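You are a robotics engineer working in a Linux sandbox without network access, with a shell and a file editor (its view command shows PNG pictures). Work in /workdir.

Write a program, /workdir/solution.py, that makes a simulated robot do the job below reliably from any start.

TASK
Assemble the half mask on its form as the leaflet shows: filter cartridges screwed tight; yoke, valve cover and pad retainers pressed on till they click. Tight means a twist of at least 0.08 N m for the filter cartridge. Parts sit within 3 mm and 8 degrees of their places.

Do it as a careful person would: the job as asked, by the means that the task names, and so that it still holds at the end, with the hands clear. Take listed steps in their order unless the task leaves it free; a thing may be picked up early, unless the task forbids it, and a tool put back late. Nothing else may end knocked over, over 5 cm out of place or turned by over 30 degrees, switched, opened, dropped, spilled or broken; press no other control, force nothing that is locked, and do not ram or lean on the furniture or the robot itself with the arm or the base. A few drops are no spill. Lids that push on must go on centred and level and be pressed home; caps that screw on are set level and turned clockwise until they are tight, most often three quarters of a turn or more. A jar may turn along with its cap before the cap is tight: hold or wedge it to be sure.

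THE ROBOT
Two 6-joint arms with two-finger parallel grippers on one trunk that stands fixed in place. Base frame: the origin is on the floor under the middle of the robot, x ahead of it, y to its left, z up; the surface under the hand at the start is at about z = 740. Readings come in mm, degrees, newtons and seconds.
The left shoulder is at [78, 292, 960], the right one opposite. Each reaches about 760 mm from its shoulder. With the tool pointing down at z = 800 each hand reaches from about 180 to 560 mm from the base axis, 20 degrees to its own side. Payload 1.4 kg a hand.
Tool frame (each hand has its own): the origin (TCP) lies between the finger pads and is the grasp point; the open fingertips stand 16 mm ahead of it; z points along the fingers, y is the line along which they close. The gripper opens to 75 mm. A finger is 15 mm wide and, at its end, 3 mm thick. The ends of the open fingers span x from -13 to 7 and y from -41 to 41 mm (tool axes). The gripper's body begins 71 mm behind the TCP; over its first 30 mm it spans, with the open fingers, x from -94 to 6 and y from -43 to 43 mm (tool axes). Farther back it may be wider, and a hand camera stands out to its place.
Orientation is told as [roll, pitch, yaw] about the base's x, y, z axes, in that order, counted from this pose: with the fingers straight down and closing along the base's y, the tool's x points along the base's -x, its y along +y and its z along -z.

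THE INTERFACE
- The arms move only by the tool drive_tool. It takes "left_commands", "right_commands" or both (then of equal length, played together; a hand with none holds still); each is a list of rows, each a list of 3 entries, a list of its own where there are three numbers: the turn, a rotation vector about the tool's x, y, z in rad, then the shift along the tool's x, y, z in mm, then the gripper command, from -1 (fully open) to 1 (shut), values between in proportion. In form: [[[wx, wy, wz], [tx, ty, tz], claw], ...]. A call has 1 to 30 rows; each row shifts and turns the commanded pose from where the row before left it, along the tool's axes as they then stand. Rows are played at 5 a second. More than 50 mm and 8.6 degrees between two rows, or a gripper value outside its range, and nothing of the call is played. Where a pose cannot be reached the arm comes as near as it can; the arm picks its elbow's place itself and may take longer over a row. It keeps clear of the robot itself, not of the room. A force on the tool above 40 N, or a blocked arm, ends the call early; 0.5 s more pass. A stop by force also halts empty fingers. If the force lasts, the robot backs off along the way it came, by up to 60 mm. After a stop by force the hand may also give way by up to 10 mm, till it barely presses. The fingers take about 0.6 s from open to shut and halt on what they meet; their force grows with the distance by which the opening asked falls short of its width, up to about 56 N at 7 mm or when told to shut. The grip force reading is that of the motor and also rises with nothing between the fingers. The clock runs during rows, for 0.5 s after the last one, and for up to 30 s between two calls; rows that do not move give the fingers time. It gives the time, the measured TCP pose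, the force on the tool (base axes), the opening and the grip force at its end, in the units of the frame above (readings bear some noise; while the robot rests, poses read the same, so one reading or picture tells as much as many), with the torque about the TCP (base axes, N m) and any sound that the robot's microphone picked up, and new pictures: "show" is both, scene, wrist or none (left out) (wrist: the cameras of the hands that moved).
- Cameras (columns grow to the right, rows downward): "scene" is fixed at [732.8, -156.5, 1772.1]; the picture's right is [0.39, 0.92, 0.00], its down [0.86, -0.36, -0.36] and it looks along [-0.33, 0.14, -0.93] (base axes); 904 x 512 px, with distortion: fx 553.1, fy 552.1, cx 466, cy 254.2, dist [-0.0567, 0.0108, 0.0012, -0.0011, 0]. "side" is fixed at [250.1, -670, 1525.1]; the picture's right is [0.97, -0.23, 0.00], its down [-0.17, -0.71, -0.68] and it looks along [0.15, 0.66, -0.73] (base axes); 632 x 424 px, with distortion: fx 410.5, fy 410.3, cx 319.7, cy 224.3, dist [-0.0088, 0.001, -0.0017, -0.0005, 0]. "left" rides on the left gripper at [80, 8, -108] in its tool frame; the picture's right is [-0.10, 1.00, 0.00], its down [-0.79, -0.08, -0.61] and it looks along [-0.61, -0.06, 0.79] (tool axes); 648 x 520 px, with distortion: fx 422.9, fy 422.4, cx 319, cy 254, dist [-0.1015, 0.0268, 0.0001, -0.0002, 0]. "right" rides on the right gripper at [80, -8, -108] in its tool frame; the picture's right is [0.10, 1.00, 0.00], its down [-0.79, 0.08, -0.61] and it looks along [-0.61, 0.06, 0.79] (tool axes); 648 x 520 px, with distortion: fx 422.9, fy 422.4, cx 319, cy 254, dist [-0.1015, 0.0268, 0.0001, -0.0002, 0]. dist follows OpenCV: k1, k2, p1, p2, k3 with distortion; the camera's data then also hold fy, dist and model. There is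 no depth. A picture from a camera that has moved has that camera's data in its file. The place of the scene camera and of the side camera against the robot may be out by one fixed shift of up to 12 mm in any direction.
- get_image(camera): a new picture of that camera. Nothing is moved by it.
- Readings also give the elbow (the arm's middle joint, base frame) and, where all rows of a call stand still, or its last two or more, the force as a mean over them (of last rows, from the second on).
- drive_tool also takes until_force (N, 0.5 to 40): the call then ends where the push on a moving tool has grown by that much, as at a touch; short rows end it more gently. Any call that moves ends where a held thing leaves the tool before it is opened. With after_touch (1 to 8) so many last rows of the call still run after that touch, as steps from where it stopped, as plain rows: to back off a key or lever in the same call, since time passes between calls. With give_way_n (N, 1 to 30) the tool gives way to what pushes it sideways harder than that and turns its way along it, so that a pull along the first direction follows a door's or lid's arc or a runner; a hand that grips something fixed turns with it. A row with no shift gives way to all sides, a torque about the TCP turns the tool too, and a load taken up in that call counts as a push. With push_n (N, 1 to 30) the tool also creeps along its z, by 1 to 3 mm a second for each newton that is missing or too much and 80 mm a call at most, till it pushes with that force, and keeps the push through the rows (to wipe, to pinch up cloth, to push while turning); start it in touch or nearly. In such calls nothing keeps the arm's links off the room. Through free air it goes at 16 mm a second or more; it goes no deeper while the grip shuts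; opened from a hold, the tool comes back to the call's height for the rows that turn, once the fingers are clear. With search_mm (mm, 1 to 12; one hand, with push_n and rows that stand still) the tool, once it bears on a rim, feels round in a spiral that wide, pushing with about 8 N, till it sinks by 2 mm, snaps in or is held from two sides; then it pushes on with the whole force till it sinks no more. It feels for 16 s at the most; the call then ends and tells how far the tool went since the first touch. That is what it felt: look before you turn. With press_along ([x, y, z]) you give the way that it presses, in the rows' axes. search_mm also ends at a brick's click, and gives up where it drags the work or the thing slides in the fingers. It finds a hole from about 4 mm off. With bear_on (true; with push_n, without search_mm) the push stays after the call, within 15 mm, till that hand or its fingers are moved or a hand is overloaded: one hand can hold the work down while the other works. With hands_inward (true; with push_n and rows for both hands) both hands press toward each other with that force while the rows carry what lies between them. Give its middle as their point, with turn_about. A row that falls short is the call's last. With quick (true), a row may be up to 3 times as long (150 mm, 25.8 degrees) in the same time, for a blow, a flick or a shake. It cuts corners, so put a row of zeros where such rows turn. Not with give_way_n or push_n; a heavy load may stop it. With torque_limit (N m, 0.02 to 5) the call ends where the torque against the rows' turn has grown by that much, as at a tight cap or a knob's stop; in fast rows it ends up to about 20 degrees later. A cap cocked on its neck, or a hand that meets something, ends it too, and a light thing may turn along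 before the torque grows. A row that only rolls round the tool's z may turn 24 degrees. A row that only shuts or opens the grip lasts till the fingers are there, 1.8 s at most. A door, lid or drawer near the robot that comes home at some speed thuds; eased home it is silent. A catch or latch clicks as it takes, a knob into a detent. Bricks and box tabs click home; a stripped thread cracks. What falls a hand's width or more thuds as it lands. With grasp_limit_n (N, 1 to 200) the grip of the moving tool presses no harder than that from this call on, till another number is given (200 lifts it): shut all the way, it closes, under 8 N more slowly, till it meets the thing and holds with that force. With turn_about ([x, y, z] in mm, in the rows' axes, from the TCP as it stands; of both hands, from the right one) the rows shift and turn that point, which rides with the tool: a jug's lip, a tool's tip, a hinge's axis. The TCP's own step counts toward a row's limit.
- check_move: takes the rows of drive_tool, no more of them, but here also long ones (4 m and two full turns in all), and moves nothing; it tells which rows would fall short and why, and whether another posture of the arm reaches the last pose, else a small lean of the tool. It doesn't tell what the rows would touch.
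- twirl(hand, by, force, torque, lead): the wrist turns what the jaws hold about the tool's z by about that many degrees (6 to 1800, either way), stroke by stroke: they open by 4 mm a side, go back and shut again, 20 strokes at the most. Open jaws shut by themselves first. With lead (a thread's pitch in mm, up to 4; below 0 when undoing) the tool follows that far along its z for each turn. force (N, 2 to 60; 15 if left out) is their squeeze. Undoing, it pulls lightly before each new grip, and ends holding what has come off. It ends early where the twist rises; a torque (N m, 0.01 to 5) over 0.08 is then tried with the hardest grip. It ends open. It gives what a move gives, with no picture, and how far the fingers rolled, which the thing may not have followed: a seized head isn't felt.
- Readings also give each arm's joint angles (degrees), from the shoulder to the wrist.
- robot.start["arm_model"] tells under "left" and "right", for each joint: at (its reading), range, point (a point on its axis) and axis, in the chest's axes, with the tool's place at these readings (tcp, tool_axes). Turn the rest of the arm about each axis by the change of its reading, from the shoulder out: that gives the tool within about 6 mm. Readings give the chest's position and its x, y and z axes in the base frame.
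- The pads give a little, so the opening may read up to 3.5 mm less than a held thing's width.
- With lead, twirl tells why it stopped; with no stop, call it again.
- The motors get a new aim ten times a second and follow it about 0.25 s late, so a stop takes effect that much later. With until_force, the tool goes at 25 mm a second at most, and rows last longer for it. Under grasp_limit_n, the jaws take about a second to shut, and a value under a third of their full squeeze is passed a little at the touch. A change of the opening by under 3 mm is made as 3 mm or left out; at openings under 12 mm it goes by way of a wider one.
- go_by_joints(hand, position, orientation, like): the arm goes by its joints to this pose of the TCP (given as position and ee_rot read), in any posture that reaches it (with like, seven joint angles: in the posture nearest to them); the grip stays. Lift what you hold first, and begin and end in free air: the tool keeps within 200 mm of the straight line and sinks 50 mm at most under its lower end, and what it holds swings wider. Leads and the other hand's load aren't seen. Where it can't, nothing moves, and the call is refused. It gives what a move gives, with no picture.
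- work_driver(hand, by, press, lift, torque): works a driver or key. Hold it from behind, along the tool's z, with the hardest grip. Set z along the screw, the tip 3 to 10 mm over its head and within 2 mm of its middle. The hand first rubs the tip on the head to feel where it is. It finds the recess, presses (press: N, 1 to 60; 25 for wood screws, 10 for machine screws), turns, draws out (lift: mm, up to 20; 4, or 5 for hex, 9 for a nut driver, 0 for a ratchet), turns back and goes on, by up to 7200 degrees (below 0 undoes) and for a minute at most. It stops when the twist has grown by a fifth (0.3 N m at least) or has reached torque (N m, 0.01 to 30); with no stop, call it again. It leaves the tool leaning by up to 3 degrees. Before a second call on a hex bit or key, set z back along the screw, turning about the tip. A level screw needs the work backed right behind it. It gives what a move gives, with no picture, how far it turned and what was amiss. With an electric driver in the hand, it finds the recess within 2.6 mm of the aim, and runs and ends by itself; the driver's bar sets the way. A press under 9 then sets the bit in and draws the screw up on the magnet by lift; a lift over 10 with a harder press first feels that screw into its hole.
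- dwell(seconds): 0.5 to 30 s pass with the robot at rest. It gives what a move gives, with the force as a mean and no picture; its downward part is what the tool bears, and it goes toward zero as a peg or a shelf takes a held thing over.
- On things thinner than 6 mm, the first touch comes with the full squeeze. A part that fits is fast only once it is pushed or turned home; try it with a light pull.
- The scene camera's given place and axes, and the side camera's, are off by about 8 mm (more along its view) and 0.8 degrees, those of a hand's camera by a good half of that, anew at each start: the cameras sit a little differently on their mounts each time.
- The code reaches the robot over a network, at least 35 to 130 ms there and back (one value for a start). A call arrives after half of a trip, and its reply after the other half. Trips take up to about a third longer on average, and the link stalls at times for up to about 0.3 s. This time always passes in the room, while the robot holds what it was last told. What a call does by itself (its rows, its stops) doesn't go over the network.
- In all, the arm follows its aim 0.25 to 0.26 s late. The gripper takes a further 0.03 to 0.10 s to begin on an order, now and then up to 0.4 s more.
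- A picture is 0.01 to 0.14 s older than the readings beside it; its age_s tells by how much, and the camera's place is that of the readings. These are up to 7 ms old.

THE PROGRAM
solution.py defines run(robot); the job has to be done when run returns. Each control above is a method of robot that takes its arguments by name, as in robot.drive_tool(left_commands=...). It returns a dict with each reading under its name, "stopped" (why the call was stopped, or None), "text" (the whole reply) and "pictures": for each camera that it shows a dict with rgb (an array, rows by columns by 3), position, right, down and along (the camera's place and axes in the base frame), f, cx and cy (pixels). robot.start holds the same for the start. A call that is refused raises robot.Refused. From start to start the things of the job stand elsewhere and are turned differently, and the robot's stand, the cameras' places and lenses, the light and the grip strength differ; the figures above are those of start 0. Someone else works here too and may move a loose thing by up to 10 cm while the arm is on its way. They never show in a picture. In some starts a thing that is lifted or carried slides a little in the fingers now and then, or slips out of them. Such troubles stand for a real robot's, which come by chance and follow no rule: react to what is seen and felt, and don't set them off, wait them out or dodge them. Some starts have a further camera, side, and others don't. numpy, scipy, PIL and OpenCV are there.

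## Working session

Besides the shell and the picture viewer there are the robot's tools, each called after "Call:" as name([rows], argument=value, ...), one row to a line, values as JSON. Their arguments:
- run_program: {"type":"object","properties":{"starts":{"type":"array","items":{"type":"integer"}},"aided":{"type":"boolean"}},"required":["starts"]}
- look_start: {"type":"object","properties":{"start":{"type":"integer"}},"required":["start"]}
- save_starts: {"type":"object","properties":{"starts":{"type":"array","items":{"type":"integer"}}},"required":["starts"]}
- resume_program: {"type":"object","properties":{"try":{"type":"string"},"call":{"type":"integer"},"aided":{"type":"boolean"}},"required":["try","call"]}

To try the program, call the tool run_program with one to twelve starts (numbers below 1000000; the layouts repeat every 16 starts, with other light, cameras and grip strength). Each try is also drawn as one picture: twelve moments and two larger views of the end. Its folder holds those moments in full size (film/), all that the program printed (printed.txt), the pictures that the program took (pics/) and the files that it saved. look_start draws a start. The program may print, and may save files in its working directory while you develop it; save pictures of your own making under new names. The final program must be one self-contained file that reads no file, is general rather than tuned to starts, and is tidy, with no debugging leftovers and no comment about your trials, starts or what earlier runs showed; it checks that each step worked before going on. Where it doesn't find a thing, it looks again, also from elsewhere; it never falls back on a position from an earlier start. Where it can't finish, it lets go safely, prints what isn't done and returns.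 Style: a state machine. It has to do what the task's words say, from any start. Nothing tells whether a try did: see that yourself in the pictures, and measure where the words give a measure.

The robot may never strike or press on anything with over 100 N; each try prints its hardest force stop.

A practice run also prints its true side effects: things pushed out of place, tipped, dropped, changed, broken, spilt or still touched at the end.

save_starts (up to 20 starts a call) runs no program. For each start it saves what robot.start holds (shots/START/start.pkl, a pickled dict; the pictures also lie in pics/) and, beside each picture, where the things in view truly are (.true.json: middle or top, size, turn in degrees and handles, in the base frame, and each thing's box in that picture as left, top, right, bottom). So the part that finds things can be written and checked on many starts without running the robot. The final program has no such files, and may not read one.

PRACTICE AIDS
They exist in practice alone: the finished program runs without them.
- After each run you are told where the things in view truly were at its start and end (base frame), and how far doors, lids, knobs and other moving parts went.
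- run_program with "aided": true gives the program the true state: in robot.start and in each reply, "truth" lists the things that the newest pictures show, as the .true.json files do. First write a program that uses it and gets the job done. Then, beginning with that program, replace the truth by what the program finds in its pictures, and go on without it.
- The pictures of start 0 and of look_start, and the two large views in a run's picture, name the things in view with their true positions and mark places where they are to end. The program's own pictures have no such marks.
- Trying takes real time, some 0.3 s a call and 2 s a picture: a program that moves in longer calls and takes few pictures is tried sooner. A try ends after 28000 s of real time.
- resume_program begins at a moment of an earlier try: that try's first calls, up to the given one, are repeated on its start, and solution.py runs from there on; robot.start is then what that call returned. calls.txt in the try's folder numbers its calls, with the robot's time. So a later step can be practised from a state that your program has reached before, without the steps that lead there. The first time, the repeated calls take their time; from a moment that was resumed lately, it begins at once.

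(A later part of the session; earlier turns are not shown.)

```bash
cd /workdir/dev; cat src/s60_arm.py src/s65_search.py
```

```text
# ---------------------------------------------------------------- moving an arm

class Trouble(Exception):
    """A step did not work out."""


def eased(n):
    """n shares from just above 0 up to 1, slow at both ends."""
    t = np.arange(1, n + 1) / n
    return t - 0.6 * np.sin(2 * np.pi * t) / (2 * np.pi)


def between(A, B, share):
    return pose(A[:3, 3] + share * (B[:3, 3] - A[:3, 3]), A[:3, :3] @ rot(share * rotvec(A[:3, :3].T @ B[:3, :3])))


def apart(A, B):
    """Distance (mm) and angle (degrees) between two poses."""
    return np.linalg.norm(A[:3, 3] - B[:3, 3]), np.linalg.norm(rotvec(A[:3, :3].T @ B[:3, :3])) / DEG


class Arm:
    """One arm, moved in true poses: joint offsets and friction are made up for here."""

    FRICTION = np.array([0.17, 0.33, 0.17, 0.2, 0.2, 0.2])

    def __init__(self, robot, readings, room, hand):
        self.robot, self.readings, self.room, self.hand = robot, readings, room, hand
        self.aim, self.aim_doubt, self.claw = self.read, self.doubt(2.0, 0.3), -1.0
        self.eye, self.eye_doubt = camera_mount(hand), spread(inv(camera_mount(hand)), 0, 0, 5.0, 0.3)
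        self.heard, self.drift, self.bias, self.settled = "", np.eye(4), np.zeros(6), 0
        self.load, self.shapes, self.in_hand, self.gripped = None, [], np.eye(4), np.eye(4)

    def reading(self, name):
        return self.readings[f"{self.hand}_{name}"]

    @property
    def read(self):
        return pose(self.reading("position"), Rotation.from_euler("xyz", self.reading("ee_rot"), degrees=True).as_matrix() @ DOWN)

    @property
    def q(self):
        """The true joint angles."""
        q = joints_for(self.hand, self.read)
        return q + self.room.joint_error(self.hand, q)

    @property
    def tool(self):
        return chain(self.hand, self.q)[0]

    @property
    def width(self):
        return self.reading("grip_width")

    def slack(self, poses):
        """Degrees from the nearest joint limit at each true pose."""
        return slack(joints_for(self.hand, poses) - self.room.state[Map.OFFSETS[self.hand]])

    def call(self, control, **arguments):
        reply = getattr(self.robot, control)(**arguments)
        self.readings.update(reply)
        self.heard += reply.get("heard") or ""
        return reply

    def play(self, aims, **options):
        """Send aims (in the motors' own terms) as rows; gives the reason of an early stop, if any."""
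        rows = []
        for aim in aims:
            distance, angle = apart(self.aim, aim)
            self.aim_doubt = self.aim_doubt + self.doubt(0.1 * np.sqrt(distance), 0.008 * np.sqrt(distance))
            count = int(max(distance / 48, angle / 8.3)) + 1
            for T in [between(self.aim, aim, (k + 1) / count) for k in range(count)]:
                step, self.aim = inv(self.aim) @ T, T
                rows.append([rotvec(step).tolist(), step[:3, 3].tolist(), float(self.claw)])
        for first in range(0, len(rows), 30):
            reply = self.call("drive_tool", **{self.hand + "_commands": rows[first:first + 30]}, **options)
            stop = reply["stopped"] or next((key for key in reply if "out of reach" in key), None)
            if stop:
                self.aim, self.aim_doubt = self.read, self.doubt(10.0, 2.0)
                return stop
        return None

    @staticmethod
    def doubt(shift, turn):
        return np.diag(np.repeat((turn * DEG, shift), 3) ** 2)

    def trim(self, q):
        """The motors' aim wanders off the sum of the rows: correct it by where the arm came to rest in free air."""
        T, axes, points = chain(self.hand, q)
        play = np.c_[axes, np.cross(axes, T[:3, 3] - points)].T * DEG * (0.1, 0.13, 0.15, 0.15, 0.15, 0.2)
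        weight = np.linalg.inv(self.aim_doubt + play @ play.T + self.doubt(0.45, 0.04))
        miss = difference(self.read, T)
        miss *= min(1.0, 6 / np.sqrt(miss @ weight @ miss + 1e-9))
        self.aim = stepped(self.aim, self.aim_doubt @ weight @ miss)
        self.aim_doubt = self.aim_doubt - self.aim_doubt @ weight @ self.aim_doubt

    def leads(self, q, force, point):
        """How far (degrees) the soft joints must be led for `point` (tool frame) to push with a force."""
        T, axes, points = chain(self.hand, q)
        return np.cross(axes, apply(T, point) - points) @ force / 1000 / STIFFNESS / DEG

    def bearing(self, q):
        """The joints' lead that bears the held thing's weight."""
        return self.leads(q, Z * self.load.kind.weight, self.in_hand[:3, 3]) if self.load else 0

    def motor_angles(self, q):
        return q - self.room.joint_error(self.hand, q - self.room.joint_error(self.hand, q))

    def motor_pose(self, angles):
        return chain(self.hand, np.clip(angles, LIMITS[:, 0] + 0.3, LIMITS[:, 1] - 0.3))[0]

    def follow(self, path, pushes=None, free=True, **options):
        """Follow true joint angles. Each joint is led by its friction while it turns, by the load, and by `pushes` (degrees).
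        In free air a last rocking of the aim, within the friction, brings each joint to its place from either side."""
        now, lead, aims = joints_for(self.hand, self.read), np.zeros(6), []
        for q, push in zip(path, np.zeros_like(path) if pushes is None else pushes):
            step = self.motor_angles(q) - now
            step[np.abs(step) < 0.02] = 0
            lead, now = np.where(step == 0, lead, np.sign(step) * self.FRICTION), now + step
            aims.append(now + lead + self.bearing(q) + push)
        aims += [now + self.bearing(q) + self.FRICTION * k for k in (1, 1, -1, -1, 0)] if free else [aims[-1]] * 2
        stop = self.play([self.motor_pose(aim) for aim in aims], **options)
        if free and not stop and slack(now) > 1:
            self.trim(now)
        return stop

    def work(self, steps, point, **options):
        """Go through (pose, force) steps, one a row, with `point` (tool frame) pushing by that force."""
        path = joints_for(self.hand, inv(self.drift) @ np.array([T for T, _ in steps]))
        if np.isnan(path).any():
            raise Trouble("a pose is out of reach")
        return self.follow(path, [self.leads(q, force, point) for q, (_, force) in zip(path, steps)], free=False, **options)

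    def seen_tool(self):
        """The tool's pose as corrected by the latest picture."""
        return self.drift @ self.tool

    def load_points(self):
        """Spheres round the held thing, in the tool frame."""
        if not self.load:
            return np.zeros((0, 4))
        x, y, length, breadth, radius, _ = self.load.kind.lumps[0]
        ring = [(x + (length + radius) * np.cos(a), y + (breadth + radius) * np.sin(a), 0) for a in np.arange(12) * np.pi / 6]
        return np.c_[apply(self.in_hand, ring), np.zeros(12)]

    def line(self, start, end, speed):
        """Joint angles along the straight way between two poses, about `speed` mm a row apart."""
        distance, angle = apart(start, end)
        return joints_for(self.hand, np.array([between(start, end, s) for s in eased(int(max(distance, 6 * angle) / speed * 1.3) + 1)]))

    def move(self, T, speed=15.0, **options):
        path = self.line(self.tool, inv(self.drift) @ T, speed)
        if np.isnan(path).any():
            raise Trouble("a pose is out of reach")
        return self.follow(path, **options)

    def jump(self, T):
        """A short move in free air, given to the joints as an absolute aim; it repeats better than rows do."""
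        q = joints_for(self.hand, inv(self.drift) @ T)
        if np.isnan(q).any():
            raise Trouble("a pose is out of reach")
        wanted = self.motor_angles(q)
        aim = self.motor_pose(wanted + np.tanh((wanted - joints_for(self.hand, self.read)) / 0.3) * self.FRICTION + self.bearing(q))
        sent = stepped(aim, self.bias)
        try:
            self.call("go_by_joints", hand=self.hand, position=sent[:3, 3].tolist(), like=self.reading("joint angles"),
                      orientation=Rotation.from_matrix(sent[:3, :3] @ DOWN.T).as_euler("xyz", degrees=True).tolist())
            self.aim, self.aim_doubt = aim, self.doubt(0.6, 0.1)
        except self.robot.Refused:
            self.move(T, speed=4)

    def settle(self, T, point=TIP, within=0.6, level=1.5, tries=8):
        """Come to rest at a pose from a little above, again and again till `point` (tool frame) is near enough to its place."""
        for _ in range(tries):
            self.jump(raised(T, 5))
            self.jump(T)
            self.settled += 1
            self.bias -= difference(self.seen_tool(), T) / min(self.settled + 0.3, 4)
            miss = apply(self.seen_tool(), point) - apply(T, point)
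            if np.hypot(*miss[:2]) < within and abs(miss[2]) < level:
                return True
        return False

    def grip(self, width, **options):
        """Set the opening (mm) without moving the arm."""
        self.claw = float(np.clip(1 - 2 * width / 75.5, -1, 1))
        return self.play([self.aim] * 3, **options)

    def view(self):
        """A new picture from this hand, with the joint readings that belong to it."""
        picture = Picture(self.robot.get_image(camera=self.hand)["pictures"][self.hand])
        picture.hand, picture.q = self.hand, joints_for(self.hand, picture.pose @ inv(camera_mount(self.hand)))
        if self.width > 60 and np.trace(self.eye_doubt[3:, 3:]) > 0.02:
            self.find_eye(picture)
        picture.mask_hand(self.eye, self.width)
        return picture

    def find_eye(self, picture):
        """Place the camera on the hand by the outline of the open fingers."""
        unknown = np.trace(self.eye_doubt[3:, 3:]) > 9
        fit = Fit(picture, fingers_shape(self.hand, self.width), inv(self.eye), self.eye_doubt,
                  search=56 * unknown, reaches=(20, 12, 7, 4, 3) if unknown else (4, 3))
        if fit.score > 0.7:
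            self.eye, self.eye_doubt = inv(fit.T), fit.covariance
        return fit


# ---------------------------------------------------------------- finding things by their colours

# Lack of green, warmth and brightness (logarithms, against the table beside it): means, then spreads.
PAINTS = {
    "table": ((0, 0, -0.1), (0.04, 0.12, 0.45)),
    "white": ((0.095, 0.025, 0.38), (0.045, 0.07, 0.2)),
    "paper": ((0.095, 0.02, 0.15), (0.045, 0.08, 0.45)),
    "pale": ((0.085, 0.035, 0.13), (0.045, 0.07, 0.25)),
    "grey": ((0.115, -0.015, -0.08), (0.045, 0.06, 0.25)),
    "slate": ((0.11, -0.01, -0.55), (0.05, 0.07, 0.28)),
    "black": ((0.1, 0, -1.05), (0.06, 0.08, 0.42)),
    "yellow": ((-0.35, 0.6, -0.27), (0.17, 0.24, 0.4)),
    "orange": ((0.04, 0.62, -0.4), (0.13, 0.24, 0.4)),
    "blue": ((0.11, -0.27, -0.52), (0.07, 0.16, 0.35)),
    "wood": ((0.04, 0.36, -0.05), (0.08, 0.13, 0.35)),
}


def circle(radius, z, count=16, at=(0, 0)):
    angle = np.arange(count) * 2 * np.pi / count
    return np.c_[at[0] + radius * np.cos(angle), at[1] + radius * np.sin(angle), np.full(count, z)]


def frame(length, width, z):
    corners = np.array([(length, width, z), (-length, width, z), (-length, -width, z), (length, -width, z)], float)
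    return np.vstack([np.linspace(a, b, 7, endpoint=False) for a, b in zip(corners, np.roll(corners, -1, 0))])


def strips(rises, offsets):
    return np.array([UPSLOPE * max(s, 0) + X * min(s, 0) + Y * y for s in rises for y in offsets])


def oval(length, width, z):
    return np.c_[egg(length, width)[::4], np.full(24, z)]


# For each kind: patches of points with their paint. The first marks its middle, the last lies round it.
PATCHES = {
    FORM: [("wood", np.vstack([circle(20, 40), oval(52, 42, 20)])), ("slate", np.vstack([frame(88, 78, 10), oval(78, 68, 10)])),
           ("table", frame(104, 94, 0))],
    LEAFLET: [("paper", strips((8, 30, 60, 90), np.linspace(-200, 200, 9))),
              ("table", np.vstack([strips((-8, -20, -32), np.linspace(-200, 200, 7)), strips((0, 12), (-245, -222, 222, 245))]))],
    FACEPIECE: [("grey", np.vstack([circle(8, 55), oval(30, 24, 54), oval(52, 44, 47)])),
                ("slate", np.vstack([circle(5.5, 63, 8, at) for at in PORTS.values()])), ("table", oval(76, 66, 0))],
    YOKE: [("black", np.linspace((-44, 0, 9), (44, 0, 9), 16)), ("table", frame(54, 16, 3))],
    OUTLET: [("orange", np.vstack([circle(2, 6, 4), circle(6, 2, 8)])), ("table", circle(17, 0))],
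    INLET: [("yellow", np.vstack([circle(2, 6, 4), circle(6, 2, 8)])), ("table", circle(17, 0))],
    COVER: [("black", np.vstack([circle(6, 24, 6), circle(15, 22)])), ("table", circle(26, 0))],
    CARTRIDGE: [("slate", np.vstack([circle(6, 32, 6), circle(15, 32)])), ("pale", circle(25.5, 33)), ("table", circle(36, 12))],
    PAD: [("white", np.vstack([circle(7, 10, 6), circle(18, 10)])), ("table", circle(29, 0))],
    RETAINER: [("blue", np.vstack([circle(8, 13, 8), circle(25, 12)])), ("table", circle(37, 0))],
}


class Survey:
    """A picture of the table, with its colours told against the table's own."""

    STEP = 3.0
    GRID = np.stack(np.meshgrid(np.arange(180, 880, STEP), np.arange(-760, 660, STEP), indexing="ij"), -1)

    def __init__(self, picture, table):
        self.picture, self.table, self.back = picture, table, inv(picture.pose)
        red, green, blue = np.moveaxis(np.log(picture.rgb + 4), -1, 0)
        tone = np.dstack([(red + blue) / 2 - green, (red - blue) / 2, (red + green + blue) / 3])
        samples, shown = self.level(tone, 0)
        samples = samples[shown]
        usual = np.percentile(samples, (30, 50, 50), 0).diagonal() if len(samples) else np.zeros(3)
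        for width in (0.05, 0.03, 0.02):
            weights = np.exp(-0.5 * (((samples - usual) / (width, 2 * width, 20 * width)) ** 2).sum(-1))
            usual = (weights @ samples + usual) / (weights.sum() + 1)
        size, local = int(55 * picture.focal[0] / (picture.pose[2, 3] - table)), usual
        for width in (0.035, 0.025):
            bare = np.exp(-0.5 * (((tone - local) / (width, 2 * width, 16 * width)) ** 2).sum(-1)) * (picture.blocked == 0)
            sums = cv2.blur(cv2.blur(np.dstack([bare[..., None] * tone, bare]), (2 * size + 1,) * 2), (size + 1,) * 2)
            local = (sums[..., :3] + 0.02 * usual) / (sums[..., 3:] + 0.02)
        self.paints = {name: np.exp(-0.5 * (((tone - local - mean) / width) ** 2).sum(-1)).astype(np.float32)
                       for name, (mean, width) in PAINTS.items()}

    def level(self, image, height):
        """An image laid on the grid at a height over the table, and which of its cells show."""
        seen = apply(self.back, np.dstack([self.GRID, np.full(self.GRID.shape[:2], self.table + height)]))
        return self.picture.sample(self.picture.project(seen), image), self.picture.shows(seen)

    def seeds(self, kind):
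        """Places where there is a patch of a kind's main paint, of about its size."""
        paint, points = PATCHES[kind][0]
        image, shown = self.level(self.paints[paint], points[:, 2].mean())
        size = np.sqrt(points[:, :2].var(0).prod() ** 0.5 + 30) / self.STEP
        inner, outer = (cv2.GaussianBlur(image * shown, (0, 0), k * size) for k in (1, 2.2))
        response = inner - outer
        peaks = (response == ndimage.maximum_filter(response, 7)) & (response > 0.04)
        return self.GRID[peaks][np.argsort(-response[peaks])[:10]]

    def scores(self, kind, places, yaw):
        """How well a kind, turned by a yaw, matches at each of the places: from 0 to 1."""
        R, patches, score = rot(Z * yaw * DEG), PATCHES[kind], 1.0
        for paint, points in patches:
            if paint == "table":
                points = points[~kind.shape.hides(points + (0, 0, 0.5), (self.picture.pose[:3, 3] - places.mean(0)) @ R)]
            seen = apply(self.back, places[:, None] + points @ R.T)
            shown, pixels = self.picture.shows(seen), self.picture.project(seen)
            shares = shown / np.maximum(shown.sum(1, keepdims=True), 0.85 * len(points))
            score = score * (self.picture.sample(pixels, self.paints[paint]) * shares).sum(1)
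        spill = (self.picture.sample(pixels, self.paints[patches[0][0]]) * shares).sum(1)
        return score ** (2 / len(patches)) * (1 - spill) ** 3

    def match(self, kind, at):
        """The best score of a kind near a place, and its pose. The leaflet faces the robot."""
        grid = np.stack(np.meshgrid(*[np.linspace(-1, 1, 7)] * 2), -1).reshape(-1, 2)
        reach, yaws = (170, np.arange(-24, 25, 12)) if kind is LEAFLET else (0.25 * kind.radius + 3, np.arange(0, max(kind.period, 1), 12))
        for narrowing in (1, 3, 9):
            places = np.c_[at + grid * reach / narrowing, np.full(len(grid), self.table)]
            scores = np.array([self.scores(kind, places, yaw) for yaw in yaws])
            turn, place = np.unravel_index(scores.argmax(), scores.shape)
            at, yaw = places[place, :2], yaws[turn]
            yaws = yaw + np.unique(np.arange(-2, 3) * 4 / narrowing * bool(kind.period))
            if scores.max() < 0.05:
                break
        return scores.max(), upright((*at, self.table), yaw)

    def find(self, kinds):
        matches = [Sighting(*self.match(kind, at), kind, self.picture) for kind in kinds for at in self.seeds(kind)]
        return [sighting for sighting in matches if sighting.score > 0.2]

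    def clutter(self, things):
        """Lumps for whatever else lies on the table near these things."""
        bare, shown = self.level(self.paints["table"], 0)
        taken = cv2.blur(((bare < 0.05) & shown).astype(np.float32), (5, 5))[::5, ::5] > 0.6
        cells = self.GRID[::5, ::5][taken]
        points = np.c_[cells, np.full(len(cells), -1e3), np.zeros(len(cells))]
        gaps = [(clearances(points, t.kind.lumps_at(t.place)), 15 + 0.7 * t.kind.height) for t in things]
        keep = np.all([gap > own for gap, own in gaps], 0) & np.any([gap < 170 for gap, _ in gaps], 0)
        return [(x, y, 0, 0, 0, 12, self.table + 28) for x, y in cells[keep]]


Sighting = collections.namedtuple("Sighting", "score place kind picture")


def covers(kind, T, point):
    """Whether a point lies well within the footprint of a thing at T."""
    return clearances(np.array([(*point[:2], -1e3, 0)]), kind.lumps_at(T))[0] < 10 - 0.1 * kind.radius


def distinct(sightings):
    """The sightings that no surer one contradicts, the surest first."""
    kept = []
    for new in sorted(sightings, key=lambda sighting: -sighting.score):
        if not any(covers(a.kind, a.place, b.place[:3, 3]) for old in kept for a, b in ((old, new), (new, old))):
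            kept.append(new)
    return kept
```

```bash
cd /workdir/dev; cat src/s70_bench.py src/s80_plan.py src/s90_job.py
```

```text
# ---------------------------------------------------------------- looking, reaching and carrying

class Bench:
    """The two arms at the table, with everything that is known to stand on it."""

    STAND = (0, 0, 0, 168, 435, 0, 858)
    CRUISE = 82.0

    def __init__(self, robot, kinds):
        self.robot, self.room = robot, Map()
        readings = dict(robot.start)
        self.arms = {hand: Arm(robot, readings, self.room, hand) for hand in SIDE}
        self.things, self.clutter, self.mirages = [Thing(kind, self.room) for kind in kinds], None, []

    def all(self, kind, *states):
        return [thing for thing in self.things if thing.kind is kind and (thing.state in states or not states)]

    # ---- free space

    def lumps(self, without=()):
        return np.vstack([self.STAND] + (self.clutter or []) + [t.kind.lumps_at(t.place) for t in self.things if t.standing and t not in without])

    def room_for(self, arm, poses, width, without=(), load=None):
        """Clearance (mm) of the hand, and of what it holds, at each pose. The fingertips may come down to the table."""
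        points = hand_points(arm.hand, width)
        spheres = carried(poses, points if load is None else np.vstack([points, load]))
        lumps = self.lumps(without)
        middle, size = poses[:, :2, 3].mean(0), np.ptp(poses[:, :2, 3], axis=0).max() + 260
        near = np.hypot(*(lumps[:, :2] - middle).T) < size + np.hypot(*lumps[:, 3:5].T) + lumps[:, 5]
        lumps = np.vstack([self.STAND, lumps[near]])
        gaps = np.concatenate([clearances(part, lumps).min(-1) for part in np.array_split(spheres, len(poses) // 60 + 1)])
        upper = points[:, 2] < -30
        return np.minimum(gaps, (spheres[:, :len(points)][:, upper, 2] - points[upper, 3]).min(-1) - self.room.table)

    def comfort(self, arm, poses, width, without=(), rise=30.0):
        """How well an arm takes each pose and comes down to it; below zero where it cannot."""
        above = poses.copy()
        above[:, 2, 3] += rise
        free = np.minimum(arm.slack(poses), arm.slack(above) + 1.5) - 2
        score, fit = np.full(len(poses), -99.0), free > 0
        if fit.any():
            gap = np.minimum(self.room_for(arm, poses[fit], width, without), self.room_for(arm, above[fit], width, without)) - 3
            least, roll = np.minimum(free[fit], gap * 1.5), joints_for(arm.hand, poses[fit])[:, 5]
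            score[fit] = np.where(least > 0, 1 + 14 * np.tanh(least / 14) + 4 * np.exp(-(roll / 60) ** 2), -99)
        return score

    def travel(self, arm, T, without=(), speed=40.0):
        """Go to a pose by rising, swinging over at a safe height and coming down."""
        start, load = arm.tool, arm.load_points()
        points = np.vstack([hand_points(arm.hand, arm.width), load])

        def via(end, height, inward):
            spheres = carried(end, points)
            lift = Z * max(0.0, self.room.table + height - (spheres[:, 2] - spheres[:, 3]).min())
            out = unit((end[:3, 3] - waist(arm.hand)) * (1, 1, 0))
            options = [turned(moved(end, lift - out * inward), np.cross(out, Z) * lean * DEG, end[:3, 3] + lift) for lean in (0, 15, 30)]
            options += [moved(end, lift - out * back) for back in (15, 30, 60, 100)]
            return next((V for V in options if arm.slack(V) > 0.5), None)

        best = (-np.inf, None)
        for height, inward in itertools.product((self.CRUISE, 125, 160, 200), (0, -40, 50)):
            first, last = via(start, height, inward), via(T, height, inward)
            if first is None or last is None:
                continue
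            qa, qb = joints_for(arm.hand, first), joints_for(arm.hand, last)
            over = qa + (qb - qa) * eased(int(max(apart(first, last)[0], 5 * np.abs(qb - qa).max()) / speed * 1.3) + 1)[:, None]
            up = arm.line(start, first, 25)
            path = np.vstack([up, over, arm.line(last, T, 25)])
            if np.isnan(path).any():
                continue
            poses = np.array([chain(arm.hand, q)[0] for q in path])
            if arm.slack(poses).min() < min(0, arm.slack(start) - 1, arm.slack(T) - 1):
                continue
            ends = self.room_for(arm, np.array([start, T]), arm.width, without, load)
            wanted = np.min([gap - 2 + 0.15 * np.linalg.norm(poses[:, :3, 3] - end[:3, 3], axis=1) for gap, end in zip(ends, (start, T))], 0)
            spheres = carried(poses[len(up):][:len(over)], points)
            margin = min((self.room_for(arm, poses, arm.width, without, load) - np.minimum(wanted, 22)).min(),
                         (spheres[..., 2] - spheres[..., 3]).min() - self.room.table - self.CRUISE + 10)
            best = max(best, (margin, path), key=lambda option: option[0])
            if margin >= 0:
                break
        if best[0] < -8:
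            raise Trouble("there is no free way")
        arm.drift, arm.settled = np.eye(4), 0
        stop = arm.follow(best[1])
        if stop:
            raise Trouble(f"the arm was stopped: {stop}")

    def park(self, arm, aside=390):
        T = pose((225, aside * SIDE[arm.hand], 960), leaning(0, 5))
        if apart(arm.tool, T)[0] > 25:
            self.travel(arm, T)

    def use(self, arm):
        """An arm, with the other one out of its way."""
        self.park(next(other for other in self.arms.values() if other is not arm))
        return arm

    def nearest_arm(self, point):
        return self.arms["left" if point[1] > 0 else "right"]

    def look_at(self, arm, point, turn=0.0, distance=300.0):
        """Bring a hand's camera to face a point from about that far, and take a picture; None if it cannot."""
        bearing = bearing_of(point - waist(arm.hand))
        options = [(leaning(bearing + turn * k, tilt), distance * far) for far in (1, 1.2, 1.5) for k in (1, 0.5, 0) for tilt in (5, 15, 25, -10, -25)]
        poses = np.array([pose(point - R @ (arm.eye[:3, 3] + far * np.array([-0.45, 0, 0.89])), R) for R, far in options])
        usable = (arm.slack(poses) > 6) & (self.room_for(arm, poses, 75) > 25) & (poses[:, 2, 3] > self.room.table + 95)
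        if not usable.any():
            return None
        self.use(arm).grip(75)
        self.travel(arm, poses[usable.argmax()])
        return arm.view()

    # ---- sight

    def hiders(self, view, arm, thing, T):
        """Other things that may stand between the camera and a thing at T (camera frame)."""
        back = inv(arm.seen_tool() @ view.tool)
        others = [(t.kind, back @ t.place) for t in self.things if t is not thing and t.standing and t.kind.shape.solids]
        if arm.load and arm.load is not thing:
            others.append((arm.load.kind, inv(view.tool) @ arm.in_hand))

        def in_the_way(kind, place):
            (a, ra), (b, rb) = [(apply(P, Z * k.height / 2), np.hypot(k.radius, k.height / 2)) for k, P in ((kind, place), (thing.kind, T))]
            da, db = np.linalg.norm(a), np.linalg.norm(b)
            return da - ra < db + rb and np.arccos(np.clip(a @ b / da / db, -1, 1)) < ra / da + rb / db

        return [(kind.shape, place) for kind, place in others if in_the_way(kind, place)]

    def fit(self, arm, view, thing, turn=0.0):
        """Fit a standing thing in a hand's picture, near where the map has it."""
        T, S, _ = self.room.predict(view, thing.slot)
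        reach = int(np.clip(3 * np.sqrt(S[3, 3] + S[4, 4]) * view.focal[0] / max(T[2, 3], 60), 6, 70))
        return Fit(view, thing.kind.shape, T @ upright((0, 0, 0), turn), S, reach, self.hiders(view, arm, thing, T))

    def see(self, arm, view, thing):
        """A good fit of a standing thing, which also corrects the map and the arm's drift; else None."""
        fit = self.fit(arm, view, thing)
        if fit.score < (0.42 if thing.state == "fixed" else 0.55) or fit.count < 20 or fit.surprise > 6:
            return None
        self.room.learn(view, thing.slot, fit)
        arm.drift = thing.place @ inv(fit.T) @ inv(self.room.camera(view))
        return fit

    def see_anew(self, arm, view, thing):
        """See a loose thing that may have been shifted a little, or whose turn may have been misjudged."""
        thing.loosen(4)
        if thing.kind.period and self.fit(arm, view, thing).score < 0.62:
            place = thing.place
            thing.stands(place, 10)
            turn = max(np.arange(0, thing.kind.period, 20), key=lambda turn: self.fit(arm, view, thing, turn).score)
            thing.stands(place @ upright((0, 0, 0), turn), 10)
        return self.see(arm, view, thing)

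    def see_all(self, arm, view):
        """See whatever stands well inside a picture, the largest first."""
        for thing in sorted((t for t in self.things if t.standing and t.kind is not LEAFLET), key=lambda t: -t.kind.radius):
            seen = apply(inv(self.room.camera(view)) @ thing.place, circle(0.7 * thing.kind.radius, 0))
            if view.shows(seen).mean() > 0.7 and seen[:, 2].mean() < 450:
                self.see(arm, view, thing)

    def see_load(self, arm, view):
        """Fit the held thing, which tells how it lies in the hand. A slip makes for a wider search."""
        kind, back = arm.load.kind, inv(view.tool)
        hiders, best = self.hiders(view, arm, arm.load, back @ arm.in_hand), None
        for guess, shift, turn in ((arm.gripped, 0.7, 2), (arm.in_hand, 2, 5), (arm.in_hand, 5, 10)):
            T = back @ guess
            S = spread(T, shift, np.multiply((1, 1, bool(kind.period)), turn))
            fits = [Fit(view, shape, T, S, int(7 * shift), hiders, back @ arm.in_hand, (7, 4, 3) if shift < 1 else (12, 8, 5, 3)) for shape in arm.shapes]
            fit, shape = max(zip(fits, arm.shapes), key=lambda pair: pair[0].score)
            if fit.count >= 15 and fit.score > (best.score + 0.06 if best else 0.5):
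                best, arm.shapes = fit, [shape]
                if shift > 1:
                    arm.gripped = view.tool @ fit.T
            if best and best.score > 0.62 and best.surprise < 3:
                break
        if best:
            arm.in_hand = view.tool @ best.T
        return best

    # ---- finding

    def pictures(self):
        """Ever more pictures of the table: the scene camera's with the arms here and there, then the hands'."""
        for aside in (390, 170):
            for arm in self.arms.values():
                self.park(arm, aside)
            picture = Picture(self.robot.get_image(camera="scene")["pictures"]["scene"])
            picture.pose = stepped(picture.pose, self.room.state[Map.SCENE])
            for arm in self.arms.values():
                picture.mask_balls(arm_balls(arm.hand, arm.q, arm.width))
            yield picture
        for y, x in itertools.product((420, 140, -140, -420), (360, 620)):
            view = self.look_at(self.nearest_arm((x, y)), np.array([x, y, self.room.table]), distance=380)
            if view:
                view.pose = self.room.camera(view)
                yield view

    def survey(self, needed):
        """Find the things that are not fixed yet; look on from elsewhere while one of the `needed` kinds is short."""
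        sought, sightings, first = [t for t in self.things if t.state in ("missing", "loose")], [], None
        kinds = list(dict.fromkeys(t.kind for t in sought))
        for count, picture in enumerate(self.pictures()):
            survey = Survey(picture, self.room.table)
            sightings = distinct(sightings + [s for s in survey.find(kinds) if self.believable(s)])
            first = first or survey
            sure = [s.kind for s in sightings if s.score > (0.45, 0.3, 0.25)[min(count, 2)]]
            if all(sure.count(kind) >= sum(t.kind is kind for t in sought) for kind in (kinds if count == 0 else needed)):
                break
        for kind in kinds:
            things = [t for t in sought if t.kind is kind]
            self.assign(things, [s for s in sightings if s.kind is kind][:len(things)])
        if self.clutter is None:
            self.clutter = first.clutter([t for t in self.things if t.standing])

    def believable(self, sighting):
        at = sighting.place[:3, 3]
        fixtures = [t for t in self.things if t.state == "fixed" and t.kind in (FORM, LEAFLET)]
        return not any(covers(t.kind, t.place, at) for t in fixtures) and \
            sum(kind is sighting.kind and np.linalg.norm(spot - at) < 25 for kind, spot in self.mirages) < 2

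    def assign(self, things, sightings):
        """Things that are sighted where the map has them stay; the others take the remaining sightings."""
        for thing in list(things):
            same = [s for s in sightings if thing.standing and apart(s.place, thing.place)[0] < 12]
            if same:
                things.remove(thing)
                sightings.remove(same[0])
        for thing, sighting in itertools.zip_longest(things, sightings):
            if sighting is None:
                thing.state = "missing"
            else:
                by_hand = sighting.picture.tool is not None
                thing.stands(sighting.place, 12 if by_hand else 4, state="fixed" if thing.kind in (FORM, LEAFLET) else "loose")
                if not by_hand:
                    self.room.tie_to_scene(thing.slot, sighting.picture.pose)


# ---------------------------------------------------------------- choosing grips and ways

class Seat:
    """Where a part belongs, in the frame of the thing that takes it (mm).

    `mouth` and `rest` are heights over the seat: where the two first meet, and where the part lies before it is made fast.
    A press-on part is pushed with the fingertips `span` apart."""

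    def __init__(self, kind, base, at, mouth, rest=0.0, yaw=0.0, within=0.7, span=None, screwed=False, leans=(0,)):
        self.kind, self.base, self.local, self.mouth, self.rest = kind, base, upright(at, yaw), mouth, rest
        self.within, self.span, self.screwed, self.leans = within, span, screwed, leans
        self.part, self.done, self.troubles = None, False, 0

    @property
    def place(self):
        return self.base.part.place @ self.local


Carry = collections.namedtuple("Carry", "score arm grip spot", defaults=(-99.0, None, 0, None))


def opening(width):
    return min(75.0, width + 23)


def grip_comforts(bench, arm, thing, place, without=(), leans=(0,)):
    """The comfort of each of a thing's grips with it at `place`, or rolled about its own x by one of the `leans`."""
    kind, scores = thing.kind, np.full(len(thing.kind.grips), -99.0)
    for width, lean in itertools.product(np.unique(kind.widths), leans):
        some = kind.widths == width
        poses = place @ pose(turn=rot(X * lean * DEG)) @ kind.grips[some]
        scores[some] = np.maximum(scores[some], bench.comfort(arm, poses, opening(width), [thing, *without]) - 0.4 * abs(lean))
    return scores


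def arrivals(kind, comforts):
    """For each grip, the best comfort at a goal over the turns that make no difference to the part; `comforts` is given the turn."""
    if kind.period:
        return np.max([comforts(upright((0, 0, 0), turn)) for turn in np.arange(0, 360, kind.period)], 0)
    return np.tile(comforts(np.eye(4)).reshape(len(Kind.AROUND), -1).max(0), len(Kind.AROUND))


def best_carry(kind, takes, gives, steepness):
    """The best arm and grip from each arm's comforts at both ends; tilts over 30 degrees cost by `steepness`."""
    best = Carry()
    for arm in takes:
        take, give = takes[arm], gives[arm]
        score = np.minimum(take, give) + 0.25 * (take + give) - kind.costs - 0.12 * np.abs(kind.tilts - 12) - steepness * np.maximum(kind.tilts - 30, 0) ** 2
        score[np.minimum(take, give) < 0] = -99
        best = max(best, Carry(score.max(), arm, score.argmax()), key=lambda carry: carry.score)
    return best


def free_spots(bench, thing, near):
    """Places on the bare table with room for a thing, the handiest first."""
    x, y = np.mgrid[280:481:25, -330:331:30].reshape(2, -1)
    gaps = clearances(np.c_[x, y, np.full(len(x), -1e3), np.full(len(x), thing.kind.radius)], bench.lumps([thing]))
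    handy = np.minimum(gaps, 55) - 0.12 * np.abs(x - 380) - 0.08 * np.hypot(x - near[0], y - near[1]) - 0.1 * np.maximum(np.abs(y) - 120, 0)
    spots = []
    for k in np.argsort(-handy):
        if gaps[k] > 14 and all(np.hypot(x[k] - a, y[k] - b) > 70 for a, b, _ in spots):
            spots.append((x[k], y[k], bench.room.table))
    return spots


def plan_carry(bench, thing, seat):
    """The carry that brings a thing to its seat, or else to a spot on the table from which it will go there well."""
    kind, arms = thing.kind, bench.arms.values()
    takes = {arm: grip_comforts(bench, arm, thing, thing.place) for arm in arms}
    gives = {arm: arrivals(kind, lambda turn: grip_comforts(bench, arm, thing, seat.place @ turn, [seat.base.part], seat.leans)) for arm in arms}
    best, ideal = best_carry(kind, takes, gives, 0.04), best_carry(kind, gives, gives, 0.04).score
    if max(take.max() for take in takes.values()) < 0:
        return best
    for at, yaw in itertools.product(free_spots(bench, thing, seat.place[:2, 3])[:5], np.arange(0, max(kind.period, 1), 30)):
        if best.score > min(12, ideal - 9):
            break
        spot = upright(at, yaw_of(seat.place) + wrap(yaw * 7 % max(kind.period, 1)))
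        there = {arm: grip_comforts(bench, arm, thing, spot) for arm in arms}
        onward = best_carry(kind, there, gives, 0.04)
        first = best_carry(kind, takes, {arm: arrivals(kind, lambda turn: there[arm] if np.allclose(turn, np.eye(4)) else
                                                       grip_comforts(bench, arm, thing, spot @ turn)) for arm in arms}, 0.0)
        score = min(first.score + 6, onward.score - 5)
        if score > best.score:
            best = first._replace(score=score, spot=spot)
    return best


def plan_stance(bench, arm, goal, without, leans=(0,), any_turn=False):
    """How the held part is best turned and rolled as it comes down on a goal, given how it lies in the hand; None if it cannot."""
    kind = arm.load.kind
    turns = np.arange(0, 360, 5 if any_turn or not kind.period else kind.period)
    stances = np.array([upright((0, 0, 0), turn) @ pose(turn=rot(X * lean * DEG)) for lean in leans for turn in turns])
    scores = bench.comfort(arm, goal @ stances @ inv(arm.in_hand), arm.width + 10, without) - 0.4 * np.repeat(np.abs(leans), len(turns))
    return stances[scores.argmax()] if scores.max() > -20 else None


def plan_push(bench, point, span, without, facing=None):
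    """The arm and the tool's axes for pushing down on a point, as upright as can be; if given, near the azimuth `facing`."""
    best = (-np.inf, None, None)
    for arm in bench.arms.values():
        bearing = bearing_of(point - waist(arm.hand))
        azimuths = bearing + np.arange(-40, 41, 5)
        for tilt in np.arange(4, 50, 2):
            poses = np.array([pose(point - R @ TIP, R) for R in (leaning(azimuth, tilt) for azimuth in azimuths)])
            scores = np.minimum(bench.comfort(arm, poses, span, without, rise=20), 11) - 0.8 * tilt - 0.08 * np.abs(azimuths - bearing)
            if facing is not None:
                scores -= 0.6 * np.maximum(np.abs(wrap(azimuths - facing)) - 12, 0)
            best = max(best, (scores.max(), arm, poses[scores.argmax(), :3, :3]), key=lambda option: option[0])
    if best[0] < -90:
        raise Trouble("no hand can push there")
    return best[1:]


def plan_strokes(bench, thing):
    """The arm, the tilt and the arc of azimuths (first, last) over which a cartridge is turned at one grip."""
    azimuths, best = np.arange(-120, 120, 3.0), (0, None)
    for arm, tilt in itertools.product(bench.arms.values(), np.arange(10, 46, 5)):
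        poses = np.array([pose(thing.place[:3, 3]) @ thing.kind.grip(0, 0, azimuth, tilt) for azimuth in azimuths])
        arcs, count = ndimage.label(bench.comfort(arm, poses, 68, [thing], rise=10) > 7)
        for arc in (azimuths[arcs == k + 1] for k in range(count)):
            half = min(np.ptp(arc), 96) / 2
            best = max(best, (2 * half - 0.6 * tilt, arm, tilt, arc.mean() + half, arc.mean() - half), key=lambda option: option[0])
    if best[1] is None:
        raise Trouble("no hand can turn it")
    return best[1:]


# ---------------------------------------------------------------- the job

def leaflet_seats(form):
    """The seats in the leaflet's order."""
    stand = Seat(FORM, None, (0, 0, 0), 0)
    stand.part = form
    mask = Seat(FACEPIECE, stand, (0, 0, PLATE[2]), 16, within=1.2)
    sides = [PORTS["left"], PORTS["right"]]
    cartridges = [Seat(CARTRIDGE, mask, (*port, 57.6), 9, rest=6, within=0.5, screwed=True) for port in sides]
    return [mask,
            Seat(YOKE, mask, (*LUG, 52), 10.1, rest=1.2, yaw=90, within=0.6, span=21, leans=tuple(range(-20, 21, 4))),
            Seat(OUTLET, mask, (*PORTS["chin"], 62.8), 4.2),
            *[Seat(INLET, mask, (*port, 62.8), 4.2) for port in sides],
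            Seat(COVER, mask, (*PORTS["chin"], 58.5), 8.4, rest=1.2, span=10),
            *cartridges,
            *[Seat(PAD, cartridge, (0, 0, 32), 4, within=0.8) for cartridge in cartridges],
            *[Seat(RETAINER, cartridge, (0, 0, 31.8), 5, rest=1.2, span=10) for cartridge in cartridges]]
```

```bash
cd /workdir/dev; cat dbg.py xlib.py; cat x13.py x16.py; ls
```

```text
# ---- debugging hooks (development only)
import pickle, time
np.set_printoptions(suppress=True, precision=2, linewidth=200)
DBG = dict(n=0, view=None, im=None, log=open('log.txt', 'w'), t0=time.time(), keep=True, mot=[], calls=0)
def log(*a):
    print(*a, file=DBG['log']); DBG['log'].flush()
def _flush():
    if DBG['im'] is not None: cv2.imwrite('v%03d.jpg' % (DBG['n'] - 1), DBG['im'][::-1, ::-1, ::-1], [1, 88])
_view = Arm.view
def view_(self):
    raw = {}
    get = self.robot.get_image
    class R:
        def get_image(s, **k):
            raw.update(get(**k)); return raw
    robot, self.robot = self.robot, R()
    try: v = _view(self)
    finally: self.robot = robot
    DBG['truth'] = raw.get('truth')
    v.n = DBG['n']; DBG['n'] += 1; DBG['view'] = v
    DBG['im'] = cv2.resize((255 * (v.rgb / 255).clip(0, 1) ** .7).astype(np.uint8), None, fx=2, fy=2, interpolation=cv2.INTER_CUBIC); _flush()
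    if DBG['keep']: pickle.dump(dict(data=raw['pictures'][self.hand], eye=self.eye, width=self.width, hand=self.hand, truth=raw.get('truth'), in_hand=self.in_hand, load=self.load and self.load.kind.name, tool=self.seen_tool()), open('v%03d.pkl' % v.n, 'wb'))
    return v
Arm.view = view_
_fit = Fit.__init__
def fit_(self, picture, shape, *a, **k):
    _fit(self, picture, shape, *a, **k)
    if picture is DBG['view'] and self.count:
        for q, h in zip(self.outline.pixels, self.hits):
            cv2.circle(DBG['im'], tuple(np.rint((q * 2 + .5) * 4).astype(int)), 4, (0, 255, 0) if h > .5 else (255, 0, 0), -1, cv2.LINE_AA, 2)
        _flush()
    DBG['fit'] = self
Fit.__init__ = fit_
def fs(r=None): f = r or DBG['fit']; return 'score %.2f n %d surprise %.1f sd %s' % (f.score, f.count, getattr(f, 'surprise', 0), np.sqrt(np.diag(f.covariance))[3:])
_see = Bench.see
def see_(self, arm, view, thing, *a, **k):
    r = _see(self, arm, view, thing, *a, **k)
    log('  v%03d see' % view.n, thing.kind.name, 'OK' if r else 'FAIL', fs(), 'at', thing.place[:3, 3], '%.1f' % yaw_of(thing.place), 'drift', arm.seen_tool()[:3, 3] - arm.tool[:3, 3]); return r
Bench.see = see_
_sl = Bench.see_load
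def sl_(self, arm, view, *a, **k):
    old = arm.in_hand.copy(); r = _sl(self, arm, view, *a, **k)
    log('  v%03d load' % view.n, arm.load.kind.name, 'OK' if r else 'FAIL', fs(r), 'moved', arm.in_hand[:3, 3] - old[:3, 3], rotvec(arm.in_hand @ inv(old)) / DEG, 'w %.1f' % arm.width); return r
Bench.see_load = sl_
_call = Arm.call
def call_(self, control, **a):
    r = _call(self, control, **a)
    DBG['mot'].append((self.hand, self.aim.copy(), self.read, self.reading('force'), self.reading('wrist_torque'), self.reading('joint angles'), self.width, self.reading('finger_force'), r['stopped']))
    pickle.dump(DBG['mot'], open('mot.pkl', 'wb'))
    if r['stopped']: log('  t=%.0f STOPPED' % r['t'], r['stopped'])
    extra = {k: v for k, v in r.items() if k not in ('pictures', 'text', 'truth', 't', 'stopped', 'stops so far') and not k.startswith(('left_', 'right_', 'chest', 'left joints', 'right joints'))}
    if extra: log('  t=%.0f reply' % r['t'], extra)
    return r
Arm.call = call_
def truth(name, near=None):
    T = [t for t in DBG.get('truth') or [] if name in t['name']]
    if near is not None: T = sorted(T, key=lambda t: np.linalg.norm(np.array(t['centre'][:2]) - near[:2]))[:1]
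    return [(t['centre'], t['yaw'], t['tilt'], t['foot_top_z']) for t in T]

class Counting:
    def __init__(self, robot): self.r = robot; self.start = robot.start; self.Refused = robot.Refused
    def __getattr__(self, name):
        f = getattr(self.r, name)
        def g(**k):
            try: r = f(**k)
            except self.Refused as e: log('REFUSED', name, e); raise
            DBG['calls'] += 1; return r
        return g
ARMF = ('aim', 'aim_doubt', 'claw', 'eye', 'eye_doubt', 'drift', 'in_hand', 'gripped')
def save(b, tag):
    ix = lambda t: None if t is None else b.things.index(t)
    d = dict(state=b.room.state, cover=b.room.cover, clutter=b.clutter, calls=DBG['calls'], things=[(t.kind.name, t.slot, t.state) for t in b.things],
             arms={h: dict({k: getattr(a, k) for k in ARMF}, load=ix(a.load)) for h, a in b.arms.items()}, readings={k: v for k, v in b.arms['left'].readings.items() if k != 'pictures'},
             seats=[ix(s.part) for s in getattr(b, 'seats', [])])
    pickle.dump(d, open('state_%s.pkl' % tag, 'wb')); log('== saved', tag, 'call', DBG['calls'], 'cpu %.0f wall %.0f' % (time.process_time(), time.time() - DBG['t0']))
def restore(b, path):
    d = pickle.load(open(path, 'rb')); kinds = {k.name: k for k in globals().values() if isinstance(k, Kind)}
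    b.things = [Thing(kinds[n], b.room, np.eye(4), 1) for n, _, _ in d['things']]
    for t, (_, slot, state) in zip(b.things, d['things']): t.slot, t.state = slot, state
    b.room.state, b.room.cover, b.clutter, DBG['calls'] = d['state'], d['cover'], d['clutter'], d['calls']
    b.arms['left'].readings.update(d['readings'])
    for h, a in b.arms.items():
        for k in ARMF: setattr(a, k, d['arms'][h].get(k, getattr(a, k)))
        a.load = None if d['arms'][h]['load'] is None else b.things[d['arms'][h]['load']]
    return d
_restore = restore
def restore(b, path):
    d = _restore(b, path)
    for a in b.arms.values():
        if a.load: a.shapes = [a.load.kind.shape.squashed(a.in_hand[1, :3], share) for share in np.arange(1, 0.999 - a.load.kind.softness, -0.025)]
    return d
_trim = Arm.trim
def trim_(self, q):
    old = self.aim.copy(); miss = difference(self.read, chain(self.hand, q)[0]); _trim(self, q)
    log('  v    trim', self.hand[0], 'miss', miss[3:], miss[:3] / DEG, 'by', (self.aim - old)[:3, 3])
Arm.trim = trim_

_jump = Arm.jump
def jump_(self, T):
    n = DBG['calls']; _jump(self, T); DBG['jumps'] = DBG.get('jumps', 0) + 1
    if DBG['jumps'] % 2 == 0: log('  v    jump', self.hand[0], 'miss', difference(self.seen_tool(), T)[3:], difference(self.seen_tool(), T)[:3] / DEG, 'bias', self.bias[3:], self.bias[:3] / DEG)
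Arm.jump = jump_
class Seat:
    def __init__(self, kind, base, at, mouth, rest=0.0, fixing=None, span=0.0, yaw=0.0):
        self.kind, self.base, self.local, self.mouth, self.rest, self.fixing, self.span = kind, base, upright(at, yaw), mouth, rest, fixing, span
        self.part = None
    @property
    def place(self): return self.base.place @ self.local
def sight(b, a, seat):
    v = a.view(); b.see(a, v, seat.base); b.see_load(a, v)
    E = inv(seat.place) @ a.seen_tool() @ a.in_hand
    log('   rel', E[:3, 3], 'lean %.1f' % lean_of(E), truth(TN[seat.kind], a.tool[:3, 3]), a.reading('force'))
    return E
TN = {v: k for k, v in NAMES.items()}
def carry(b, seat, part):
    p = plan_carry(b, part, part.place, seat.place, seat.base); log('plan', part.kind.name, p.score, p.arm.hand, part.kind.tilts[p.grip], p.turn)
    a = b.use(p.arm.hand); b.pick(a, part, p.grip); seat.part = part
    stance = upright((0, 0, 0), p.turn)
    def at(h, aside=(0, 0)): return seat.place @ pose((*aside, h)) @ stance @ inv(a.in_hand)
    b.travel(a, at(seat.mouth + 20))
    for k in range(5):
        E = sight(b, a, seat)
        for n in range(5):
            a.creep(at(seat.mouth + 6), a.in_hand[:3, 3]); E = sight(b, a, seat)
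            if np.hypot(*E[:2, 3]) < .6 and E[2, 3] > seat.mouth + 1: break
        a.creep(at(seat.rest - 2), a.in_hand[:3, 3], free=False); E = sight(b, a, seat)
        if E[2, 3] < min(seat.mouth - 2.2, seat.rest + 2.5) and lean_of(E) < 5: break
        a.move(at(seat.mouth + 10), speed=4)
    return a
def release(b, a, seat):
    a.grip(min(75, a.width + 12)); a.load = None; seat.part.stands(raised(seat.place, seat.rest), 1, 2, 'mounted')
    a.move(raised(a.seen_tool(), 25), speed=4); inspect(b, a, seat)
def inspect(b, a, seat):
    v = a.view(); f = b.see(a, v, seat.base); g = b.see(a, v, seat.part)
    log('INSPECT', seat.kind.name, f and g and (inv(seat.local) @ inv(f.T) @ g.T)[:3, 3], truth(TN[seat.kind], seat.place[:3, 3]), truth('face'))
def pushpose(b, point):
    best = []
    for a in b.arms.values():
        off = b.room.state[Map.OFFSETS[a.hand]]; out = point - waist(a.hand); az = np.arctan2(out[1], out[0]) / DEG
        for tilt in np.arange(3, 50, 1.0):
            R = leaning(az, tilt); T = pose(point - R @ TIP, R)
            if min(slack(joints_for(a.hand, T) - off) - 8, slack(joints_for(a.hand, raised(T, 20)) - off) - 2) > 0:
                best.append((tilt, a.hand, R)); break
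    return min(best, key=lambda x: x[0])
def press(b, seat):
    top = lambda: apply(seat.part.place, (0, 0, seat.kind.height))
    tilt, hand, R = pushpose(b, top()); log('push tilt', tilt, hand)
    a = b.use(hand); a.grip(seat.span)
    at = lambda h: pose(top() + Z * h - R @ TIP, R)
    b.travel(a, at(15)); inspect(b, a, seat); a.creep(at(5), TIP); inspect(b, a, seat); a.creep(at(-1), TIP, free=False)
    T = at(-1); f0 = 0; a.heard = ''
    for f in (4, 7, 10, 13, 16, 19, 22, 25, 28):
        stop = a.work([(T, -Z * g) for g in np.linspace(f0, f, 4)[1:]], TIP); f0 = f
        log('PRESS', f, a.reading('force'), joints_for(hand, a.aim) - joints_for(hand, a.read), a.heard)
        if stop or a.heard: break
    if not stop: a.work([(T, -Z * g) for g in np.linspace(f0, 0, 8)[1:]], TIP)
    a.move(at(25)); seat.part.loosen(2); inspect(b, a, seat)
def valves(): return [(t['centre'], t['yaw'], t['tilt']) for t in DBG['truth'] if 'let valve' in t['name'] or 'face' in t['name']]
Arm.creep = lambda self, T, point, **k: self.move(T, speed=3, **k)
def short(): return ' '.join('%s:%d,%d,%d/%d/%d' % (t['name'][:3], *t['centre'], t['yaw'], t['tilt']) for t in DBG['truth'] if t['centre'][2] > 775 and t['name'][:5] not in ('strap', 'valve', 'leafl'))
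def arcs(b, part, seat):
    P = pose(part.place[:3, 3]); AZ = np.arange(-120, 120, 2.0); out = []
    for a in b.arms.values():
        for tilt in np.arange(5, 50, 5.0):
            ok = b.comfort(a, np.array([P @ CARTRIDGE.grip(0, 0, az, tilt) for az in AZ]), 68, [part], rise=25) > 8
            lab, n = ndimage.label(ok)
            if n:
                k = np.argmax(np.bincount(lab)[1:]) + 1; az = AZ[lab == k]; out.append((az[-1] - az[0], a.hand, tilt, az[-1], az[0]))
    for o in out: log('arc', o)
    return out
def run(robot):
    robot = Counting(robot)
    b = Bench(robot); restore(b, '/workdir/runs/022_start0/state_rest.pkl')
    face = of(b, FACEPIECE)[0]; part = of(b, CARTRIDGE)[1]
    seat = Seat(CARTRIDGE, face, (*PORTS['right'], 58.6), 8.4, 5); seat.part = part
    span, hand, tilt, a0, a1 = max([o for o in arcs(b, part, seat) if o[2] <= 30 and o[1] == 'right'])
    a = b.use(hand); a.grip(68); log('chosen', span, hand, tilt, a0, a1)
    def at(az, h=0): return pose(part.place[:3, 3] + Z * h) @ CARTRIDGE.grip(0, 0, az, tilt)
    def look():
        v = a.view(); part.loosen(1); f = b.see(a, v, face, .45); g = b.see(a, v, part)
        log('LOOK', f and g and (inv(seat.local) @ inv(f.T) @ g.T)[:3, 3], short(), 'tool', (inv(part.place) @ a.seen_tool() @ inv(CARTRIDGE.grip(0, 0, a0, tilt)))[:3, 3])
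    b.travel(a, at(a0, 25)); look(); a.settle(at(a0, 8)); look(); a.settle(at(a0)); look(); save(b, 'stroke')
    point = inv(CARTRIDGE.grip(0, 0, 0, tilt))[:3, :] @ (0, 0, 28, 1)
    for k in range(14):
        if k == 8: save(b, 'eight')
        a.grip(0, grasp_limit_n=12); log('grip', a.width, a.reading('finger_force'), a.reading('wrist_torque'))
        a.work([(at(a0), -Z * f) for f in (2, 4)], point); log('push', a.reading('force'), a.reading('wrist_torque'))
        stop = a.work([(at(az), -Z * 4) for az in a0 + (a1 - a0) * eased(16)], point, torque_limit=0.25)
        az = yaw_of(a.tool @ inv(CARTRIDGE.grip(0, 0, 0, tilt)))
        log('STROKE', k, stop, 'az %.1f' % az, a.reading('force'), a.reading('wrist_torque'), a.heard, joints_for(hand, a.aim) - joints_for(hand, a.read)); a.view(); log(short())
        if not stop: a.work([(at(az), -Z * f) for f in (2, 0)], point)
        a.grip(68); a.view(); log(short())
        a.follow(joints_for(hand, inv(a.drift) @ np.array([at(z) for z in az + (a0 - az) * eased(14)]))); look(); a.settle(at(a0), within=1, tries=2)
def run(robot):
    robot = Counting(robot)
    b = Bench(robot); restore(b, '/workdir/runs/022_start0/state_cover.pkl')
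    face = of(b, FACEPIECE)[0]
    top = lambda: apply(face.place, (*LUG, 64))
    tilt, hand, R = pushpose(b, top()); log('push tilt', tilt, hand)
    a = b.use(hand); a.grip(21)
    at = lambda h: pose(top() + Z * h - R @ TIP, R)
    out = unit((top() - waist(hand)) * (1, 1, 0))
    def look(): v = a.view(); b.see(a, v, face, .45); log(short())
    b.travel(a, at(15)); look()
    for mode in (6, 12, 'push'):
        a.settle(at(6), TIP, 1, 2.5); look(); a.move(at(-1), speed=3, free=False); T = at(-1); f0 = 0
        if mode == 'push':
            for f in (10, 20, 25, 30):
                stop = a.play([a.aim] * 10, push_n=f, press_along=(a.read[:3, :3].T @ -Z).tolist(), bear_on=True)
                log('PUSH', f, a.reading('force'), a.read[:3, 3], a.heard)
                if stop: break
            a.aim = a.read; a.aim_doubt = a.doubt(10, 2)
        else:
            d = -Z + out * np.tan(mode * DEG)
            for f in (6, 12, 18, 21, 24, 27, 30, 33, 36):
                stop = a.work([(T, d * g) for g in np.linspace(f0, f, 4)[1:]], TIP); f0 = f
                log('PRESS', mode, f, a.reading('force'), joints_for(hand, a.aim) - joints_for(hand, a.read), (a.read - T)[:3, 3], a.heard)
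                if stop: break
            if not stop: a.work([(T, d * g) for g in np.linspace(f0, 0, 8)[1:]], TIP)
        a.move(at(20)); look()
P.json
aik.py
arg.txt
base.py
build.sh
calib.py
d1.py
d2.py
d3.py
dbg.py
dv.py
dv2.py
e1.py
e2.py
e3.py
e4.py
e5.py
hand.pkl
kin.py
mont.py
mot0.py
mot1.py
p1.py
sag.pkl
shapes_dev.py
src
src_v1
t1.py
t10.py
t11.py
t12.py
t13.py
t14.py
t2.py
t3.py
t4.py
t5.py
t6.py
t7.py
t8.py
t9.py
tr.py
vv.py
x0.py
x1.py
x10.py
x11.py
x12.py
x13.py
x14.py
x15.py
x16.py
x2.py
x3.py
x4.py
x5.py
x6.py
x7.py
x8.py
x9.py
xlib.py
```

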